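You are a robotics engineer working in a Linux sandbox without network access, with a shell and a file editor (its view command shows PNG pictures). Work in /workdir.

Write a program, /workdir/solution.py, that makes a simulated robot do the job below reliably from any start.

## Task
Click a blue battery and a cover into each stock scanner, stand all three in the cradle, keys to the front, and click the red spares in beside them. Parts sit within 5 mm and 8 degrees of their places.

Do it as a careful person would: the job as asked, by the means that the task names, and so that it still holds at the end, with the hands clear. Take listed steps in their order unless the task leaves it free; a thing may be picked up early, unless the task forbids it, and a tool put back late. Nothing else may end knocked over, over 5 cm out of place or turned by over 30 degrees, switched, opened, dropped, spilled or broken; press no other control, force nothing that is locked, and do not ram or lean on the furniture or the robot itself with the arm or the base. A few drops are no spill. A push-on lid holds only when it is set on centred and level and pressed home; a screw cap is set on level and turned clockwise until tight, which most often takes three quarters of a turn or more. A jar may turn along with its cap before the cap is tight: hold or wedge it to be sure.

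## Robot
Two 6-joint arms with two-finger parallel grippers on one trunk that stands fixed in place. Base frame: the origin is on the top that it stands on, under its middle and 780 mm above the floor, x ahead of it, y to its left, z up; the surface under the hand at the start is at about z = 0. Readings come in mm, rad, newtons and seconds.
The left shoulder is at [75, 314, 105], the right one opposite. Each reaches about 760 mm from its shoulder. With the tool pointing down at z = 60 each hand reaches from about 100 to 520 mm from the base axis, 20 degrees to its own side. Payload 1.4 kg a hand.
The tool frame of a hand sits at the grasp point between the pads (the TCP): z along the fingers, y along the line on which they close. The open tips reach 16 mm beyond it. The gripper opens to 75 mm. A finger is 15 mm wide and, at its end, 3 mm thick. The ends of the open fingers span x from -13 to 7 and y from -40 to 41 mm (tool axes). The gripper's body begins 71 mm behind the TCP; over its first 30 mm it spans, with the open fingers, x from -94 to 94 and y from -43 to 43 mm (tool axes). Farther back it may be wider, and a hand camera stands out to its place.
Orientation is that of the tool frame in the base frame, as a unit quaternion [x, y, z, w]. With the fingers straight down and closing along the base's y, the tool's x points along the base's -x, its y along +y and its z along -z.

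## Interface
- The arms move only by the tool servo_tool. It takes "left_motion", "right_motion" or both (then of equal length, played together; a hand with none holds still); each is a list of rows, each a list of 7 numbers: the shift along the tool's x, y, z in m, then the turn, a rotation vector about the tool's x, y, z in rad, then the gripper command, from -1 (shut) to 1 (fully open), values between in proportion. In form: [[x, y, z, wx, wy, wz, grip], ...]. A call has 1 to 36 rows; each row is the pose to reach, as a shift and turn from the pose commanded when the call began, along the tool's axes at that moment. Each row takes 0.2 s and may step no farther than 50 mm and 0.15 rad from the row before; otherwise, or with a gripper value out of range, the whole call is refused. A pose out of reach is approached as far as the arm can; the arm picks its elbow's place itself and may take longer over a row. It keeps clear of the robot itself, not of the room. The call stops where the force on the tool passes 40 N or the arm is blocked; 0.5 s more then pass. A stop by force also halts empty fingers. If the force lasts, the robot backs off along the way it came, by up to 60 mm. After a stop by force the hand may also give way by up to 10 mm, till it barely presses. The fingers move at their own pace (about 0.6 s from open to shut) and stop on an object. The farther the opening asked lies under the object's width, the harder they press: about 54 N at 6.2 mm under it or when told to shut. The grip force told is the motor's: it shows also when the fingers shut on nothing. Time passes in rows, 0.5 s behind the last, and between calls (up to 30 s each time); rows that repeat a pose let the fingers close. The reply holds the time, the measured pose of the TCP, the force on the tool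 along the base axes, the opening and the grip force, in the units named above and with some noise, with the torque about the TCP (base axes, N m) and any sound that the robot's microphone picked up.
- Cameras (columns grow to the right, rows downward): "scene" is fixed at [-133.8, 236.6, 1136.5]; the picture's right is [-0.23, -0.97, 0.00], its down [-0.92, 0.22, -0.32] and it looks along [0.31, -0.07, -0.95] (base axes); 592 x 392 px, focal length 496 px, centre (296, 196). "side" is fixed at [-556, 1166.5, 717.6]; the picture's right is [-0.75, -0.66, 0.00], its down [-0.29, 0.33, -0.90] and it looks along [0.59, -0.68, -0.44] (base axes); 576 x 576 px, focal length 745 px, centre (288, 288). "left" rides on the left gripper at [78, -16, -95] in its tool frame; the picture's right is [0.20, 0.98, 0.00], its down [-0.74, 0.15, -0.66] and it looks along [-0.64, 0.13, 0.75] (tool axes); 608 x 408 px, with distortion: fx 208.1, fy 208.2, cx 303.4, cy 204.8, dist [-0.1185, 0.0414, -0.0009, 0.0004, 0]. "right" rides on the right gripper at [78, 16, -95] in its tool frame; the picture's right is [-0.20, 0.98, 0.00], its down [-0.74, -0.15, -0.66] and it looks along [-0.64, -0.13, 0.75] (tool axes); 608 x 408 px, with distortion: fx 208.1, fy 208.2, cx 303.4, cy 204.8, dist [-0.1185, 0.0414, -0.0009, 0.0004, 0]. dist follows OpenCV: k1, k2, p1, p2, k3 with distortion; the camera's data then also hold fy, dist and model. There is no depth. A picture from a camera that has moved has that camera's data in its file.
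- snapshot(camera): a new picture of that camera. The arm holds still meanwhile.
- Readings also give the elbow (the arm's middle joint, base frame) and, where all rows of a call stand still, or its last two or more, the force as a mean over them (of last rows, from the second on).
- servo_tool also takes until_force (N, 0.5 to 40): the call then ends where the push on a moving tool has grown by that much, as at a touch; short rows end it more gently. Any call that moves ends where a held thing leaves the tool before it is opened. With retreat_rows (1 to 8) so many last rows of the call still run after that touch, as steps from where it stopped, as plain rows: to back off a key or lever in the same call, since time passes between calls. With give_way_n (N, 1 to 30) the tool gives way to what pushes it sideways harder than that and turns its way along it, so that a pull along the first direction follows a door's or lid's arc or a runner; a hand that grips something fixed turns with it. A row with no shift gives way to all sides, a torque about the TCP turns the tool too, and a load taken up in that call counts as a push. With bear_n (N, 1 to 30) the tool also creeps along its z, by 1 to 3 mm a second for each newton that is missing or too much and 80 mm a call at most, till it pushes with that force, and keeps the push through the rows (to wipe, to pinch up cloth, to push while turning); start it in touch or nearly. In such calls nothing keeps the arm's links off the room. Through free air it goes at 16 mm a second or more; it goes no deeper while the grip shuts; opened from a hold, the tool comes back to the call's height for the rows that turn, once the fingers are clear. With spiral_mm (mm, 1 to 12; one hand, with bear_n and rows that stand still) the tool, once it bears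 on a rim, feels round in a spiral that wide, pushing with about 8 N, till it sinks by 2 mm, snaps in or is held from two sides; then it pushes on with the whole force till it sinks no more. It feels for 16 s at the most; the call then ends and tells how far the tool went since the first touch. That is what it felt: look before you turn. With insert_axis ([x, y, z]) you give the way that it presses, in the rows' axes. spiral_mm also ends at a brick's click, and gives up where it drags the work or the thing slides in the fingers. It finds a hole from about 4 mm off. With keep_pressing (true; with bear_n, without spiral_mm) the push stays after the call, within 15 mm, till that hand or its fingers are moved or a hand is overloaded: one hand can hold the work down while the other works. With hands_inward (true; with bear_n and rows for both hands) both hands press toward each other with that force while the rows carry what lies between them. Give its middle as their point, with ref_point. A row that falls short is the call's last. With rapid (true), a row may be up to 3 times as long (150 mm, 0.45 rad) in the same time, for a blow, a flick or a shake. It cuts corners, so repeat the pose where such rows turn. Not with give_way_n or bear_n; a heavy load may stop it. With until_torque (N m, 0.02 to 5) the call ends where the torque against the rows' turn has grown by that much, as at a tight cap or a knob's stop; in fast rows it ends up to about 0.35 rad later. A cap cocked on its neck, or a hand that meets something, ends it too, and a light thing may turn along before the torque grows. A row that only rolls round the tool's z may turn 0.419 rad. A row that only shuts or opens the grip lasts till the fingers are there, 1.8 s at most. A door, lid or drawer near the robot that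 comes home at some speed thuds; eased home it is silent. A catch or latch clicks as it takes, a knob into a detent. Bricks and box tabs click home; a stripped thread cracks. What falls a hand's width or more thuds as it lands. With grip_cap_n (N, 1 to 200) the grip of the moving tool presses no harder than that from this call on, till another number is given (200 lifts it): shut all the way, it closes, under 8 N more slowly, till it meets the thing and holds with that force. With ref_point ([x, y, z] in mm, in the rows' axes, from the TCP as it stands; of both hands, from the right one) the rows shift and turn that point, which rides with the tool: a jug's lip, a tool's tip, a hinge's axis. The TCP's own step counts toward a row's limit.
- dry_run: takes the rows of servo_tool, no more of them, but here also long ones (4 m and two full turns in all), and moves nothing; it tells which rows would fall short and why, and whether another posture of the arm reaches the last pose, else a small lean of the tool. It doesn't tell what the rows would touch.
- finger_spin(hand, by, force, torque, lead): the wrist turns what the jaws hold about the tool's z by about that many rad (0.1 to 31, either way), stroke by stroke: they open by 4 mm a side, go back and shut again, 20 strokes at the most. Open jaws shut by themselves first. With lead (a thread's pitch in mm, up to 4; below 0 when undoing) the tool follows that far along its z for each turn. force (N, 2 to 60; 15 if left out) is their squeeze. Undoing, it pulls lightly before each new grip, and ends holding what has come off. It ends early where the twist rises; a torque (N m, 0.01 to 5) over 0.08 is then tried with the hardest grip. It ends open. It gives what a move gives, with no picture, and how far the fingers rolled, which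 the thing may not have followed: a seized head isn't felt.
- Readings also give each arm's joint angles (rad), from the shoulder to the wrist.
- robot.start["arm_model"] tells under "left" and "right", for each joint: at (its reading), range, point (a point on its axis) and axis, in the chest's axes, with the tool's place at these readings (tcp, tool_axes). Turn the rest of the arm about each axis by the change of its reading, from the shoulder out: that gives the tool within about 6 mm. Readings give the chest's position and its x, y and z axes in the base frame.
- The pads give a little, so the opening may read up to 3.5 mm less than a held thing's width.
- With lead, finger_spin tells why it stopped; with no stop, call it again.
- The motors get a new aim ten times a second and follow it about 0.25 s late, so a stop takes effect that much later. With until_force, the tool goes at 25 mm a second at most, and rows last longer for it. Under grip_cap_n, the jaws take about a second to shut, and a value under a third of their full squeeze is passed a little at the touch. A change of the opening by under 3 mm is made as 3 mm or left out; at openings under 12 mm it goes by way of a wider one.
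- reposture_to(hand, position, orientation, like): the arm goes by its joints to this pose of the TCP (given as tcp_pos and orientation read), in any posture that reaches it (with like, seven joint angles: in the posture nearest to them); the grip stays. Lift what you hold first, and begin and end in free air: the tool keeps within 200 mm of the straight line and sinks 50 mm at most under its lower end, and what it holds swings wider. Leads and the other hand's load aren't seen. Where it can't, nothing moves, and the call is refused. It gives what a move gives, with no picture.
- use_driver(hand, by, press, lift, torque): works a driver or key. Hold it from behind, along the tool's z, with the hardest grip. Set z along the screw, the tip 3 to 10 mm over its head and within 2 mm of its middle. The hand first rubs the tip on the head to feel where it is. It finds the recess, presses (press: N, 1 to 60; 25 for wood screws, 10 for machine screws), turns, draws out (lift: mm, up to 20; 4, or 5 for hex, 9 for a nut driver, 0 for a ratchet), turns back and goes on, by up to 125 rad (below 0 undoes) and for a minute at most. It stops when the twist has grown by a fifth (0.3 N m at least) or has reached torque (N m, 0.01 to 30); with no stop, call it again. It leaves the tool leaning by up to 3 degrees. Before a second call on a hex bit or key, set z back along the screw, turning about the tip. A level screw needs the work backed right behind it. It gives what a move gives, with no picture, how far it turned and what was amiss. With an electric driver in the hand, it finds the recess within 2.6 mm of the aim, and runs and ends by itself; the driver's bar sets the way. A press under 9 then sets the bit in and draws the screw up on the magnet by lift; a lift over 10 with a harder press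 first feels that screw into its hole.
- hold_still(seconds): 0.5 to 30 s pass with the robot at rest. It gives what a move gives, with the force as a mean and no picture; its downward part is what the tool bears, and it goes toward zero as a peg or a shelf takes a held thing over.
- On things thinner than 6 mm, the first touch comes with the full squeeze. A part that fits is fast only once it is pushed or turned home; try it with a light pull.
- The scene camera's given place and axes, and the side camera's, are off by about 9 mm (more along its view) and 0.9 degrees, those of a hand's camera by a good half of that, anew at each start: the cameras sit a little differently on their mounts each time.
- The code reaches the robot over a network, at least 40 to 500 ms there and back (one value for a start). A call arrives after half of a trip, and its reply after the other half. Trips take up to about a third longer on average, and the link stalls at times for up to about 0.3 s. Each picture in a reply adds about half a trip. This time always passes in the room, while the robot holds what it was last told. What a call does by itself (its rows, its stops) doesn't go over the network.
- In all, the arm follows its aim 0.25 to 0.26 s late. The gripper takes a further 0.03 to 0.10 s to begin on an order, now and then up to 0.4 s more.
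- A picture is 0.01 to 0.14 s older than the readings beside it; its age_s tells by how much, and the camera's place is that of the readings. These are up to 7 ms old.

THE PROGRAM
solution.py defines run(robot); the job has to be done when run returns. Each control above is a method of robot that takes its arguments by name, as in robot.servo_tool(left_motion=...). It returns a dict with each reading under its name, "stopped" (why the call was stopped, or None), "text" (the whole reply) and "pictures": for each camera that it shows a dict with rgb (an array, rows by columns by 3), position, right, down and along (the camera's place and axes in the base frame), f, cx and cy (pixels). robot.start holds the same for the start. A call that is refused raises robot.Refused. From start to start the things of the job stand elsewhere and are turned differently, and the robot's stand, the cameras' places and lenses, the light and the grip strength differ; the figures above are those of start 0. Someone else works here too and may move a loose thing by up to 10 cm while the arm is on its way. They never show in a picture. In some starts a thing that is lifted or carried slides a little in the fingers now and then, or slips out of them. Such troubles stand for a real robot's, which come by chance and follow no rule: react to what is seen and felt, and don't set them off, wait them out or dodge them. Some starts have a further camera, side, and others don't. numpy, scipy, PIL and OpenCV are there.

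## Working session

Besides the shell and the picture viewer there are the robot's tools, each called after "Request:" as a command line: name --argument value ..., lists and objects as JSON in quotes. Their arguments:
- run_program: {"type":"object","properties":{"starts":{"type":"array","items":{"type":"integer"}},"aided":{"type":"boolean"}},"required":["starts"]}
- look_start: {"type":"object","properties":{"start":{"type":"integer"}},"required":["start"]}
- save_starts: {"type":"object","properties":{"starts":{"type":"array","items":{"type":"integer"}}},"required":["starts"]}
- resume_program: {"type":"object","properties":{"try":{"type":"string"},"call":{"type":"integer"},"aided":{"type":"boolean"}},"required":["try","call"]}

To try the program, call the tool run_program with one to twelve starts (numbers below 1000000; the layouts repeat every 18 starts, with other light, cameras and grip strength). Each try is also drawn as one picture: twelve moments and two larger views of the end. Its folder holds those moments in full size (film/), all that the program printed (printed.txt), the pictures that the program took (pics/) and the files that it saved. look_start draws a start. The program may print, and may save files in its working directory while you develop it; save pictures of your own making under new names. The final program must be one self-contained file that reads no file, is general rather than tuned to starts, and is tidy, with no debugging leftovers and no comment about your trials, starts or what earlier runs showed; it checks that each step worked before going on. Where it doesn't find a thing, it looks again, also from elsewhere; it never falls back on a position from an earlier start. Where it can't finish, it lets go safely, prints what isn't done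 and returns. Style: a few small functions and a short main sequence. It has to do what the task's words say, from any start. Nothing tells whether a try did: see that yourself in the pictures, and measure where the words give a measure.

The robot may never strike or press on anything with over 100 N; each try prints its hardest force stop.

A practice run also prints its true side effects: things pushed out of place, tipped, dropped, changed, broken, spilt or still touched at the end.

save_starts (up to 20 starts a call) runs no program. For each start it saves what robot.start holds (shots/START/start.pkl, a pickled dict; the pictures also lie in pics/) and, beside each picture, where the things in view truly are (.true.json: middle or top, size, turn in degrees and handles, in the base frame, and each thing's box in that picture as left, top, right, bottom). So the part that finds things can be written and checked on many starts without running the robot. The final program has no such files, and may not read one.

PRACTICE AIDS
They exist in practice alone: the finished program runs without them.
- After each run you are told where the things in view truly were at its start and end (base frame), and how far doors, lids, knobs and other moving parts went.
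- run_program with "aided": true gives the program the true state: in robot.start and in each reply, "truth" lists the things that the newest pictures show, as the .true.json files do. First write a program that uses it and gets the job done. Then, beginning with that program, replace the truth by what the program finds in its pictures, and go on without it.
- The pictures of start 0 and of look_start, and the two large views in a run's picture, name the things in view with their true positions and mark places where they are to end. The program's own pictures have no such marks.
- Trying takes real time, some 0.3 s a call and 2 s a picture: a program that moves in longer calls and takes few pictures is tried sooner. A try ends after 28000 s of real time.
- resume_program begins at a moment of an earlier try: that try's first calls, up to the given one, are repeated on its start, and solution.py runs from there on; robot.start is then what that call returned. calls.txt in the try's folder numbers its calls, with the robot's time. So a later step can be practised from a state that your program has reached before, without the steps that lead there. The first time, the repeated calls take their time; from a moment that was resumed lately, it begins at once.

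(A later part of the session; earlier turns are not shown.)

```bash
cd /workdir; grep -n -E "STEP|TROUBLE|over|touch|pressed|spiral|snap|put |grasp" runs/021_start4/dev.txt | cut -c1-170 | tail -120
```

```text
197:[197] locate cover 0.59
198:[197]   obs cover [ 396.2 -241.2    6.6  102. ] miss [0.8 1.9 2.  0.7 2.7 0.2] chi 20 dq [ 2.7 -0.3  0.4 -1.9  4.1  0.3]
199:[199] locate cover 0.72
200:[199]   obs cover [ 396.4 -238.9    6.8  102. ] miss [ 1.2  0.2 -0.2  0.9  1.5  0.2] chi 12 dq [ 2.1 -0.2  0.2 -2.1  3.2 -0.2]
202:[202] grasp cover [  0.   0.  20.   0. 180.   0.] [ 0.4  0.8  0.2 -0.3 -0.1 -0.1]
203:[204] inhand cover 0.68 [-1.4  0.3  1.7 -0.3  1.8 -0.6]
204:[206] inhand cover 0.80 [ 1.2 -0.1 -1.2  0.1 -0.6  0. ]
205:[208] inhand cover 0.84 [-0.  -0.2 -0.  -0.6  0.2 -0.3]
208:[212] inhand cover 0.79 [-0.8  0.2  1.5  0.2  1.8  0.3]
211:[216] inhand cover 0.89 [-2.4  0.5  2.8  1.2  0.4  1.3]
214:[221] over [ 0.5  1.6  6.3  0.5 -0.2 -0.1]
216:[222] touch [-1.5  1.5  6.   0.3  0.3 -0.1]
217:[223]     right t=428 {'bear_n': 8, 'insert_axis': [0.05624145693407744, -0.001088451975594728, 0.9984166033245986], 'spiral_mm': 4} p [215.5, 5.4, 48.7] F [0.8, -0.2
218:[223] spiral [-1.9  2.7  3.9  0.3  2.2  0.2]
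220:[224] pressed [-2.4  2.9  3.1  0.3  2.2  0.1]
222:[225] pressed [-3.1  4.   1.5  0.3  2.1  0.1]
224:[226] pressed [-5.   5.5 -1.2  0.4  2.3  0. ]
225:[230] inhand cover 0.85 [ 1.4 -0.2 -1.9 -0.1  1.6 -0.3]
228:[233] inhand cover 0.73 [-1.   0.1  0.3  0.1 -0.8  0.2]
231:[236] inhand cover 0.50 [-4.4  0.2  4.9  0.2  3.4  0.3]
232:[236] inhand cover 0.50 [-4.5  0.3  4.9  0.3  3.5  0.4]
235:[239] over [ 0.3 -0.   8.3 -0.1 -0.  -0. ]
237:[240] touch [-0.6 -0.5  8.6 -0.2  0.1 -0.1]
238:[241]     right t=465 {'bear_n': 8, 'insert_axis': [0.07366927585830822, 0.007922853812761156, 0.9972512552922539], 'spiral_mm': 4} p [130.7, -3.6, 41.4] F [0.9, 0.3,
239:[241] spiral [-3.4  0.5  2.2 -0.5  1.3 -0.4]
241:[242] pressed [-3.3  0.9  1.2 -0.6  1.2 -0.4]
243:[243] pressed [-3.8  1.   0.5 -0.6  1.  -0.4]
245:[244] pressed [-6.3  1.9 -3.  -0.5  1.4 -0.4]
246:[248] inhand cover 1.00 [ 2.3 -0.5 -2.2 -0.7 -0.1 -0.7]
249:[251] inhand cover 0.89 [ 0.1  0.  -0.1  0.1 -0.1  0.2]
252:[257] inhand cover 0.86 [-0.1  0.   0.1  0.2 -0.1 -0. ]
255:[260] over [-0.3 -0.3  8.  -0.3 -0.4  0. ]
257:[261] touch [-0.1  0.1 -0.1 -0.1 -0.2  0.1]
258:[262]     right t=500 {'bear_n': 14, 'insert_axis': [0.07432466375921731, -0.001037627441303484, 0.9972335572404156]} p [291.4, 1.2, 45.3] F [-0.6, 2.0, 14.5] w 46.8 
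259:[262] pressed [-0.4  0.  -3.4 -0.9 -0.3  0. ]
260:[265] STEP fit
261:[269] locate cover 0.98
262:[269]   obs cover [ 476.7 -238.9    6.8    1.5] miss [ 1.9 -1.5 -1.7 -0.9 -0.3 -1. ] chi 4 dq [ 2.7 -0.   0.2 -1.8  4.1  0.1]
263:[272] locate cover 0.87
264:[272]   obs cover [ 477.  -238.8    6.3    1.2] miss [ 0.2  1.3 -0.1 -0.7 -0.4 -0.1] chi 3 dq [ 2.7 -0.1  0.2 -1.5  3.7 -0.3]
266:[275] grasp cover [  0.   0.  21.   0. 160.   0.] [-0.1 -0.   0.4 -0.1  0.  -0.1]
267:[277] inhand cover 0.82 [ 0.6 -0.7  0.9 -0.6 -1.1  0.4]
268:[279] inhand cover 0.86 [-0.2 -0.   0.  -0.   0.4 -0.1]
269:[281] inhand cover 0.76 [-0.8 -0.1  0.2 -0.1  1.3 -0. ]
272:[283] inhand cover 0.75 [ 2.4 -0.3 -1.4 -0.5 -0.4 -0.6]
275:[289] inhand cover 0.77 [ 0.4 -0.2 -0.2  0.1 -0.2 -0.4]
278:[294] over [ 0.1 -0.9  3.4 -0.1  0.2  0.3]
280:[295] touch [ 0.3 -0.5  3.5 -0.2  0.1  0.4]
281:[296]     right t=567 {'bear_n': 8, 'insert_axis': [0.3390059639197735, -0.016938786301781455, 0.9406317206778837], 'spiral_mm': 4} p [220.1, 6.8, 49.4] F [-2.6, -2.0
282:[296] spiral [ 2.8 -4.3 -1.  -0.1  1.2 -1.2]
283:[297]     right t=571 {'bear_n': 14, 'insert_axis': [0.3218337482996403, -0.019811699402225758, 0.9465888944109719]} p [219.9, 7.0, 48.0] F [-2.0, 0.0, 16.2] w 46.8 |
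284:[297] pressed [ 3.  -4.2 -2.3 -0.3  1.1 -1.1]
285:[300] STEP fit
286:[304] locate cover 0.88
287:[304]   obs cover [ 487.4 -145.     7.7  118.5] miss [ 1.5  2.4 -0.5  0.9  3.4  0.2] chi 28 dq [ 2.6  0.1  0.2 -1.7  3.8 -0.1]
288:[308] locate cover 0.93
289:[308]   obs cover [ 486.1 -143.2    7.7  118.6] miss [ 1.5  0.2 -1.3  0.9  0.6  0.1] chi 5 dq [ 1.9 -0.1  0.1 -1.9  2.5 -0.7]
291:[312] grasp cover [  0.   0.  20.   0. 180.   0.] [ 0.1  0.1  1.  -0.1  0.2  0.1]
292:[314] inhand cover 0.84 [ 0.1 -0.4  0.1 -0.1  0.9 -0.3]
293:[316] inhand cover 0.84 [ 0.3 -0.1 -0.4 -0.2 -0.2 -0.2]
294:[318] inhand cover 0.84 [-0.8  0.2  0.8  0.3  0.6  0.5]
297:[321] inhand cover 0.75 [ 0.9 -0.2 -0.9 -0.3 -0.5 -0.4]
300:[323] inhand cover 0.80 [-0.9  0.2  0.9  0.3  0.5  0.3]
303:[326] over [-0.4 -0.2  8.2  0.1 -0.2 -0.1]
304:[327]     right t=615 {'until_force': 6} p [131.4, -4.3, 42.5] F [-0.6, -1.0, -2.3] w 46.8 | heard: snap / stopped in row 2 (right hand): TOUCH
305:[327] touch [-1.2  0.4  1.7 -0.   0.3  0. ]
306:[330] STEP stand
307:[334] locate scanner with cover 0.74
308:[334]   obs scanner with cover [216.8   0.2   6.6 -88.5] miss [-0.6  3.2  0.6 -0.7 -0.   0.4] chi 7 dq [ 2.4  0.   0.2 -1.6  3.6 -0.6]
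309:[336] locate scanner with cover 0.74
310:[336]   obs scanner with cover [218.9   0.9   7.1 -88.2] miss [-0.5 -0.4  0.  -0.6  0.3  0. ] chi 2 dq [ 2.7 -0.   0.3 -1.7  3.8 -0.3]
312:[339] grasp scanner with cover [  15.    0.   18. -180.    0.    0.] [ 0.   0.2 -0.2 -0.   0.1 -0.1]
313:[341] inhand scanner with cover 0.82 [-0.7  0.4  0.1  0.6 -0.3  0.2]
314:[343] inhand scanner with cover 0.83 [-0.   0.5  0.   0.6  0.2 -0.4]
315:[345] inhand scanner with cover 0.71 [ 0.  -0.4  0.2 -0.3  0.1  0.3]
327:[371] over [-37.5  -0.5  -0.1   0.    0.1  -0.1]
329:[372] touch [ 3.8  0.4  0.4  0.3 -0.1  0.1]
330:[374] STEP stand
331:[378] locate scanner with cover 0.83
332:[378]   obs scanner with cover [293.5   0.3   8.8 -87.7] miss [ 1.1 -3.2 -2.6 -1.  -0.5  0.3] chi 4 dq [ 2.7  0.   0.3 -1.7  3.9 -0.3]
333:[380] locate scanner with cover 0.82
334:[380]   obs scanner with cover [293.5   0.6   8.4 -87.6] miss [-0.2 -0.9 -0.2 -0.   0.2 -0.1] chi 1 dq [ 2.6 -0.2  0.1 -2.   4.2 -0.2]
336:[383] grasp scanner with cover [  15.    0.   18. -180.    0.    0.] [-0.2 -0.1  0.7 -0.1 -0.3  0.1]
337:[385] inhand scanner with cover 0.76 [-0.1  0.8  0.3  1.  -0.1 -0.6]
338:[387] inhand scanner with cover 0.80 [-0.1  0.  -0.1  0.1 -0.   0. ]
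339:[389] inhand scanner with cover 0.74 [-0.3 -0.  -0.  -0.2  0.3  0. ]
351:[413] over [-38.3   0.1  -0.7   0.    0.3  -0.1]
353:[414] touch [ 4.   0.1 -0.1  0.1 -0.4  0.2]
354:[416] STEP stand
355:[420] locate scanner with cover 0.81
356:[420]   obs scanner with cover [131.6  -8.6   0.3 -87.8] miss [-4.3  1.3  0.6 -0.5  0.3  0.4] chi 5 dq [ 2.6 -0.1  0.1 -1.8  3.9 -0.3]
357:[423] locate scanner with cover 0.78
358:[423]   obs scanner with cover [132.7  -7.1   0.5 -87.5] miss [-0.3  0.2  0.  -0.1  0.3 -0.1] chi 1 dq [ 2.7 -0.2  0.4 -1.6  4.2 -0.1]
360:[426] grasp scanner with cover [  15.    0.   18. -180.    0.    0.] [-0.1  0.  -0.4 -0.   0.   0.2]
361:[428] inhand scanner with cover 0.80 [-0.7  0.4  0.4  0.   0.3  0.1]
362:[430] inhand scanner with cover 0.76 [ 0.   0.3 -0.   0.3 -0.2 -0.2]
363:[432] inhand scanner with cover 0.76 [-0.1 -0.3  0.1 -0.3  0.1  0.1]
375:[456] over [-38.2  -0.   -0.4   0.1   0.1   0.3]
377:[457] touch [ 3.2  0.4  0.6 -0.1 -0.5 -0.1]
378:[459] STEP add_spare
384:[468] grasp red spare [   0.     0.    24.  -127.3  127.3    0. ] [ 0.2 -0.3  0.3  0.  -0.  -0.1]
389:[476] put [ 0.6 -0.7  1.4 -0.1 -0.1 -0.2]
397:[490] grasp red spare [   0.     0.    25.8 -107.3  107.3   33.8] [ 0.3 -0.1  0.4  0.   0.1  0.2]
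409:[506] over [ 0.1  0.2  8.3  0.3  0.2 -0.1]
411:[507] touch [-0.9  0.2  1.3  0.1  0.5 -0.1]
412:[508]     right t=947 {'bear_n': 14, 'insert_axis': [0.5626471702857081, -0.009950454289212061, 0.8266372543195099]} p [244.3, 180.0, 45.7] F [-1.1, -5.7, 12.9] w 55.
413:[508] pressed [-0.9 -0.1 -2.3  0.6  0.1 -0.2]
414:[511] STEP add_spare
420:[522] grasp red spare [  0.   0.  24.   0. 180.   0.] [-0.5  0.6 -0.1  0.1 -0.2 -0.1]
432:[543] over [-0.2 -0.6  8.1 -0.2  0.1 -0. ]
434:[544] touch [ 0.4 -0.4  0.7  0.1  0.1 -0.1]
436:[545] pressed [-1.   0.1 -2.3  0.7  0.1 -0. ]
438:[546] pressed [-1.5 -0.1 -3.6  0.9  0.2 -0.1]
440:[547] pressed [-2.8 -1.8 -7.9  0.9  0.4 -0.1]
442:[549] TROUBLE the red spare does not click
444:[550] STEP add_spare
451:[555] TROUBLE the cradle is not where it was
453:[556] STEP add_spare
458:[565] TROUBLE the cradle cannot be found
459:[565] STEP add_spare
```

```bash
cd /workdir; for r in 021_start4 021_start6 020_start6 019_start6; do echo == $r; grep -E "inhand" runs/$r/dev.txt | awk '{ s=$0; gsub(/.*\[ */,"",s); gsub(/\]/,"",s); n=split(s,a," "); m=0; for(i=1;i<=n;i++){v=a[i]<0?-a[i]:a[i]; if(v>m)m=v}; if(m>1.6) print $0 }' | grep -v " inhand cover"; done; cat runs/021_start4/printed.txt | tail -30; grep -n -i -E "slid|slip|left the tool|leaves" runs/*/dev.txt | cut -c1-260 | head -20
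```

```text
== 021_start4
[361] inhand upright scanner 0.86 [ 4.9  0.9 -1.1  0.1 -2.6  0. ]
[407] inhand upright scanner 0.96 [ 5.5  0.2  0.3 -0.1 -2.   0.2]
[450] inhand upright scanner 0.94 [ 4.9  0.3 -0.1 -0.2 -2.2  0.1]
== 021_start6
[60] inhand empty scanner 0.84 [ 1.   0.2 -2.5 -0.1 -2.8 -0.2]
== 020_start6
== 019_start6
lay_out: the empty scanner is not where it was
blue battery [ 213. -242.] on 0 True 6
blue battery [ 234. -149.] on 1 True 14
blue battery [ 305. -159.] on 2 True 14
cover [ 397. -237.] on 0 False 30
cover [ 397. -237.] on 1 False 30
cover [ 397. -237.] on 2 True 14
cover [ 477. -238.] on 0 True 14
cover [ 486. -142.] on 1 True 6
red spare [204.  -5.] on 3 True 14
red spare [ 387. -153.] on 3 False 30
add_spare: the red spare does not click
add_spare: the cradle is not where it was
add_spare: the cradle cannot be found
(robot))
    ~~~~~^^^^^^^^^^^^^^^
  File "solution.py", line 1178, in run
    while steps and attempt(bench, *steps[0]):
                    ~~~~~~~^^^^^^^^^^^^^^^^^^
  File "solution.py", line 1163, in attempt
    step(bench, *details)
    ~~~~^^^^^^^^^^^^^^^^^
  File "solution.py", line 1151, in add_spare
    fetch(bench, bench.right, SPARE, bench.cradle.pose @ pose(bench.bays[0]), bench.cradle)
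                                     ^^^^^^^^^^^^
  File "solution.py", line 681, in cradle
    return max(self.all(CRADLE), key=lambda part: part.share)
ValueError: max() iterable argument is empty
```

```bash
cd /workdir; cut -c1-200 runs/021_start6/dev.txt | sed -n 1,140p
```

```text
[0] STEP explore
[2]  note empty scanner 0.88 [264.1 562.4  -7.6  -0.9]
[2]   obs empty scanner [264.1 562.4   6.   -0.9] miss [  0.    0.  -13.6  -2.    3.2   0.1] chi 4 dq [0. 0. 0. 0. 0. 0.]
[4]  note empty scanner 0.90 [441.3 620.1   4.4  -5.3]
[4]   obs empty scanner [441.3 620.1   6.   -5.3] miss [ 0.  -0.  -1.6 -0.6  0.5  0. ] chi 1 dq [-0.  -0.5 -0.4 -1.7 -2.1  0.5]
[4]  note empty scanner 0.89 [280.2 577.3   9.8  -0.9]
[4]   obs empty scanner [281.7 573.9   7.6  -1. ] miss [-1.5  3.3  2.2 -0.   0.5  0. ] chi 3 dq [-0.  -0.6 -0.4 -2.2 -2.1  0.6]
[4]  note empty scanner 0.87 [443.9 526.2   7.6   1. ]
[4]   obs empty scanner [443.9 526.2   6.    1. ] miss [ 0.   0.   1.6  0.6 -0.2  0. ] chi 2 dq [ 0.  -0.2 -0.4 -2.6 -2.   1.5]
[6]  note cradle 0.98 [254.2 264.4   5.5  -1.2]
[6]   obs cradle [254.2 264.4   6.   -1.2] miss [-0.   0.  -0.5 -0.7  1.   0. ] chi 2 dq [ 0.  -0.1 -0.4 -2.3 -1.9  1.3]
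[6]  note card 1.00 [325.6 232.2   3.7  -0.4]
[6]   obs card [325.6 232.2   6.   -0.4] miss [ 0.   0.  -2.3 -0.3  0.1  0. ] chi 0 dq [ 0.  -0.3 -0.5 -2.7 -1.   1.4]
[8]  note cradle 0.89 [257.2 268.8   7.1  -0.5]
[8]   obs cradle [258.6 267.8   7.3  -0.9] miss [-1.4  0.9 -0.2  0.1  0.3  0.4] chi 1 dq [ 0.  -0.3 -0.6 -2.6 -1.1  1.4]
[8]  note card 1.00 [326.  233.4   4.1  -0.1]
[8]   obs card [325.6 232.1   4.3   0. ] miss [ 0.4  1.3 -0.3 -0.4  0.2 -0.1] chi 1 dq [ 0.  -0.3 -0.6 -2.7 -1.2  1.5]
[10]  note cradle 0.94 [236.3 287.3  22.    3.3]
[10]   obs cradle [258.5 268.2   7.5  -0.6] miss [-22.4  18.8  14.5   1.6  -2.7   3.9] chi 17 dq [0. 0. 0. 0. 0. 0.]
[12]  note blue battery 1.00 [ 289.9 -159.4    5.7    2.6]
[12]   obs blue battery [ 289.9 -159.4    6.     2.6] miss [ 0.   0.  -0.3 -0.   0.9  0. ] chi 1 dq [-1.7  0.3  0.5  1.4 -0.1  3.1]
[12]  note blue battery 1.00 [ 220.6 -164.3    5.4    1.6]
[12]   obs blue battery [ 220.6 -164.3    6.     1.6] miss [ 0.   0.  -0.6 -0.2  0.1  0. ] chi 0 dq [-1.7  0.2  0.5  1.1  0.1  3.1]
[12]  note red spare 1.00 [ 382.7 -168.8    8.6    3. ]
[12]   obs red spare [ 382.7 -168.8    6.     3. ] miss [ 0.  -0.   2.6 -3.1 -0.1 -0. ] chi 13 dq [-1.7  0.2  0.5  1.1  0.1  3.1]
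[12]  note red spare 0.85 [ 304.1 -242.8    4.7   -3.4]
[12]   obs red spare [ 304.1 -242.8    6.    -3.4] miss [-0.  -0.  -1.3 -0.7 -0.3 -0. ] chi 1 dq [-1.8  0.1  0.6  0.7 -0.6  2.9]
[12]  note cover 0.82 [ 381.3 -247.2    9.2   -0.3]
[12]   obs cover [ 381.3 -247.2    6.    -0.3] miss [ 0.   0.   3.2  0.6 -3.1  0. ] chi 14 dq [-1.9  0.1  0.5  0.8 -0.8  2.9]
[12]  note cover 0.70 [ 464.  -248.5    6.8    0.5]
[12]   obs cover [ 464.  -248.5    6.     0.5] miss [ 0.   0.   0.8  0.8  2.7 -0. ] chi 16 dq [-1.9  0.3  0.5  1.1 -1.   2.9]
[14]  note red spare 1.00 [ 384.7 -167.1    2.6    5.2]
[14]   obs red spare [ 382.2 -164.5    8.1    3.4] miss [ 2.3 -2.8 -5.6  2.9  0.8  1.8] chi 23 dq [-1.7  0.2  0.6  0.8 -0.5  2.8]
[14]  note cover 0.93 [ 464.8 -175.6    8.3   -2.6]
[14]   obs cover [ 464.8 -175.6    6.    -2.6] miss [-0.   0.   2.3 -1.9  0.   0. ] chi 6 dq [-1.5 -0.7  1.   1.6  0.3  3.9]
[14]  note cover 0.83 [ 465.8 -256.     8.2   -1.8]
[14]   obs cover [ 467.  -253.     6.8    0.6] miss [-1.2 -3.1  1.5 -0.2 -0.1 -2.4] chi 11 dq [-1.7 -0.6  0.9  1.4 -0.4  3.6]
[16]  note blue battery 0.75 [ 288.3 -158.3    4.2    2.8]
[16]   obs blue battery [ 290.9 -157.6    4.8    2.2] miss [-2.7 -0.6 -0.6  0.1  0.1  0.6] chi 1 dq [-1.7 -0.4  0.9  1.2 -0.6  2.9]
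[16]  note red spare 1.00 [ 299.8 -244.7    6.7   -3.5]
[16]   obs red spare [ 301.  -245.1    4.    -3.8] miss [-1.2  0.4  2.7  1.4  1.1  0.3] chi 12 dq [-1.7 -0.4  0.8  1.  -0.6  3.2]
[16]  note red spare 0.77 [ 382.9 -167.     3.5    3.7]
[16]   obs red spare [ 381.  -167.6    5.9    3.7] miss [ 1.9  0.5 -2.5  2.  -0.6 -0. ] chi 7 dq [-1.6 -0.3  1.   0.8 -0.2  3.4]
[16]  note cover 0.85 [ 467.9 -172.7    4.1   -1.6]
[16]   obs cover [ 466.3 -173.2    7.2   -1.6] miss [ 1.5  0.6 -3.1 -0.6  0.5 -0.1] chi 6 dq [-1.5 -0.3  0.9  1.  -0.1  3.4]
[16]  note cover 0.83 [ 380.3 -253.4    6.7   -0.9]
[16]   obs cover [ 376.9 -252.3   10.    -1.4] miss [ 3.4 -1.  -3.3  0.2 -1.6  0.5] chi 13 dq [-1.6 -0.4  0.9  0.9 -0.1  3.3]
[16]  note cover 0.78 [ 466.5 -255.4    6.9   -0.8]
[16]   obs cover [ 467.  -255.4    6.7   -0.8] miss [-0.5 -0.   0.2  0.5  0.4 -0. ] chi 1 dq [-1.5 -0.4  0.7  1.3 -0.2  3.5]
[18]  note blue battery 1.00 [ 216.1 -243.7    6.   175.1]
[18]   obs blue battery [ 216.1 -243.7    6.   175.1] miss [ 0.   0.   0.   0.3 -0.2  0. ] chi 0 dq [-1.5 -0.4  0.8  1.2 -0.2  3.3]
[18]  note blue battery 0.76 [ 287.8 -157.1    4.9    3.7]
[18]   obs blue battery [ 290.  -158.7    4.5    2.4] miss [-2.1  1.7  0.4  1.6  0.1  1.3] chi 4 dq [-1.5 -0.4  0.8  1.1 -0.2  3.3]
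[18]  note blue battery 0.75 [ 217.8 -163.5    3.2    1.7]
[18]   obs blue battery [ 217.7 -163.9    4.8    1.5] miss [ 0.1  0.5 -1.6  1.3 -0.7  0.2] chi 2 dq [-1.6 -0.3  0.8  1.   0.1  3.7]
[18]  note red spare 1.00 [ 298.4 -246.2    7.7   -3.4]
[18]   obs red spare [ 299.5 -246.2    6.2   -3.4] miss [-1.1 -0.1  1.6  0.  -0.   0. ] chi 1 dq [-1.6 -0.3  0.6  1.1  0.1  3.7]
[18]  note red spare 0.96 [ 381.8 -167.1    5.3    3.4]
[18]   obs red spare [ 381.1 -167.9    5.6    3.7] miss [ 0.7  0.8 -0.3  3.  -1.2 -0.3] chi 11 dq [-1.6 -0.3  0.7  1.   0.   3.7]
[18]  note cover 0.81 [ 374.  -254.3   12.8   -1.2]
[18]   obs cover [ 377.7 -253.4    8.4   -1.1] miss [-3.7 -1.   4.4 -1.1 -3.  -0.1] chi 18 dq [-1.6 -0.1  0.6  1.2  0.2  3.6]
[18]  note cover 0.75 [ 386.9 -169.9    9.5   -1. ]
[19] MAP empty scanner [281.8 575.3   9.1  -0.6] 0.89
[19] MAP empty scanner [444.7 622.3   6.4  -4.8] 0.90
[19] MAP empty scanner [442.7 521.1   8.4   0.5] 0.87
[19] MAP cradle [255.  267.8   8.1  -1.6] 0.98
[19] MAP card [322.1 231.2   5.   -0.9] 1.00
[19] MAP blue battery [ 289.2 -159.3    4.6    2.7] 1.00
[19] MAP blue battery [ 217.4 -164.5    4.2    1.6] 1.00
[19] MAP red spare [ 380.8 -168.4    5.5    3.6] 1.00
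[19] MAP red spare [ 298.8 -246.6    6.7   -3.4] 1.00
[19] MAP cover [ 376.2 -253.6    8.8   -1.1] 0.83
[19] MAP cover [ 466.1 -256.2    6.6   -0.8] 0.83
[19] MAP cover [ 466.  -173.2    5.9   -1.6] 0.93
[19] MAP blue battery [ 217.3 -244.7    6.   174.7] 1.00
[19] STEP lay_out
[22] locate empty scanner 0.83
[22]   obs empty scanner [281.8 575.3   9.1  -0.6] miss [-2.3  2.9  2.9 -0.3  0.5  0.3] chi 4 dq [ 0.2 -0.8 -0.3 -2.2 -1.5  0.9]
[25] locate empty scanner 0.80
[25]   obs empty scanner [282.9 577.9   9.2  -0.5] miss [-0.6 -0.   0.7 -0.9  0.4  0. ] chi 4 dq [ 0.4 -0.5 -0.3 -2.7 -1.8  1.1]
[27]     left t=59 {'until_force': 12} p [267.1, 574.6, 27.7] F [1.2, 0.6, -0.6] w 65.0 | 
[28] grasp empty scanner [  0.   0.  18.   0. 180.   0.] [ 0.1  0.5 -0.   0.  -0.   0.5]
[30] inhand empty scanner 0.67 [-0.4  0.8  0.  -0.2  0.2 -0.1]
[32] inhand empty scanner 0.63 [ 0.  -0.   0.  -0.2  0.   0. ]
[35] inhand empty scanner 0.65 [-0.   0.1 -0.3  0.1  0.3  0.1]
[37]     left t=78 {'until_force': 8} p [211.6, -0.1, 31.3] F [1.4, -1.0, -1.4] w 53.5 | stopped in row 3 (left hand): TOUCH
[37] put [ 0.7 -0.4  6.4  0.1 -0.2 -0.1]
[40] locate empty scanner 0.92
[40]   obs empty scanner [210.1 -15.5   6.  -91.9] miss [-0.6 -1.3  6.9 -2.  -1.1 -0.3] chi 9 dq [ 0.4 -0.4 -0.4 -2.7 -1.6  1.2]
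[40] STEP lay_out
[44] locate empty scanner 0.94
[44]   obs empty scanner [445.1 525.4   7.5   0.8] miss [-1.3  2.5  1.4 -0.2  0.8 -0.2] chi 4 dq [ 0.4 -0.2 -0.3 -2.8 -1.   1.3]
[48] locate empty scanner 0.81
[48]   obs empty scanner [446.9 527.1   8.1   1. ] miss [-0.4  0.   0.4 -0.   0.2 -0.1] chi 1 dq [ 0.5 -0.1 -0.5 -3.2 -1.2  1.8]
[52]     left t=103 {'until_force': 12} p [449.5, 528.2, 26.9] F [-0.8, -0.1, 1.1] w 65.5 | 
[53] grasp empty scanner [ 20.    0.   18.5   0.  170.    0. ] [-0.1  0.2  0.6  0.3  0.3  0.1]
[55] inhand empty scanner 0.56 [-0.1  0.3 -0.2 -0.3  0.   0.2]
[57] inhand empty scanner 0.65 [-0.2 -0.1 -0.2 -0.2  0.3 -0. ]
[60] inhand empty scanner 0.84 [ 1.   0.2 -2.5 -0.1 -2.8 -0.2]
[63]     left t=128 {'until_force': 8} p [283.2, -21.0, 31.7] F [-1.0, 1.0, -1.5] w 53.5 | stopped in row 3 (left hand): TOUCH
[63] put [-0.3 -0.7  5.5  0.1 -0.1  0. ]
[66] locate empty scanner 0.98
[66]   obs empty scanner [285.1 -17.5   6.  -91.7] miss [-0.9 -0.6  6.  -1.9 -0.8 -0.2] chi 8 dq [ 0.5 -0.  -0.5 -3.  -1.2  1.7]
[66] STEP lay_out
[66] pull [-90.  -31.5  -0. ] [-23.7  -9.1  36.   -0.  178.5  23.5]
[71] locate empty scanner 0.65
[71]   obs empty scanner [447.9 628.4   6.1  -4.2] miss [-2.4  4.3 -2.   4.2 -0.4 -0.4] chi 51 dq [ 0.6  0.  -0.5 -3.1 -0.7  1.7]
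[71] TROUBLE the empty scanner is not where it was
[72] STEP lay_out
[74]  note empty scanner 0.93 [442.7 632.8   7.1  -4.1]
[74]   obs empty scanner [447.9 628.4   6.1  -4.2] miss [-5.5  4.1  1.   1.7  0.2  0.1] chi 8 dq [ 0.6  0.  -0.5 -3.1 -0.7  1.7]
[74] pull [-90.  -31.5  -0. ] [-23.7  -9.1  36.   -0.  178.5  23.5]
[78] locate empty scanner 0.64
[78]   obs empty scanner [446.3 627.5   5.6  -4.1] miss [ 1.3  0.7 -1.6  3.8 -0.  -0.4] chi 45 dq [ 0.7  0.  -0.2 -3.2 -1.3  1.9]
[78] TROUBLE the empty scanner is not where it was
[79] STEP lay_out
[81]  note empty scanner 0.95 [446.7 628.1   3.9  -4.2]
[81]   obs empty scanner [446.3 627.5   5.6  -4.1] miss [ 0.3  0.6 -1.7  1.5 -0.6 -0.1] chi 11 dq [ 0.7  0.1 -0.2 -3.2 -1.5  2. ]
[81] pull [-90.  -31.5  -0. ] [-23.7  -9.1  36.   -0.  178.5  23.5]
[85] locate empty scanner 0.63
[85]   obs empty scanner [445.1 626.4   4.6  -4. ] miss [ 1.2  2.1 -0.8  4.1 -0.1 -0.4] chi 48 dq [ 0.6 -0.1 -0.1 -3.1 -1.3  1.9]
[85] TROUBLE the empty scanner is not where it was
[86] STEP lay_out
[88]  note empty scanner 0.93 [445.1 627.3   4.3  -4.3]
[88]   obs empty scanner [445.1 626.4   4.6  -4. ] miss [-0.1  0.9 -0.3  1.1 -0.5 -0.3] chi 5 dq [ 0.6 -0.  -0.1 -3.  -1.6  2. ]
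[88] pull [-90.  -31.5  -0. ] [-23.7  -9.1  36.   -0.  178.5  23.5]
[92] locate empty scanner 0.59
[92]   obs empty scanner [444.2 625.7   4.1  -4.1] miss [ 2.7  2.  -1.1  4.2 -0.3 -0.5] chi 51 dq [ 0.6 -0.1  0.  -3.  -1.4  1.9]
[92] TROUBLE the empty scanner is not where it was
[93] STEP lay_out
[95]  note empty scanner 0.94 [444.4 625.5   4.2  -4.1]
[95]   obs empty scanner [444.2 625.7   4.1  -4.1] miss [ 0.2 -0.1  0.1  0.9 -0.3 -0. ] chi 3 dq [ 0.6 -0.   0.  -2.9 -1.7  2. ]
[95] pull [-90.  -31.5  -0. ] [-23.7  -9.1  36.   -0.  178.5  23.5]
[99] locate empty scanner 0.55
[99]   obs empty scanner [443.6 624.8   3.8  -4. ] miss [ 2.5  3.  -1.2  4.3 -0.5 -0.5] chi 52 dq [ 0.5 -0.1  0.1 -3.  -1.4  1.9]
[99] TROUBLE the empty scanner is not where it was
[102] cpu 32.191433291
```

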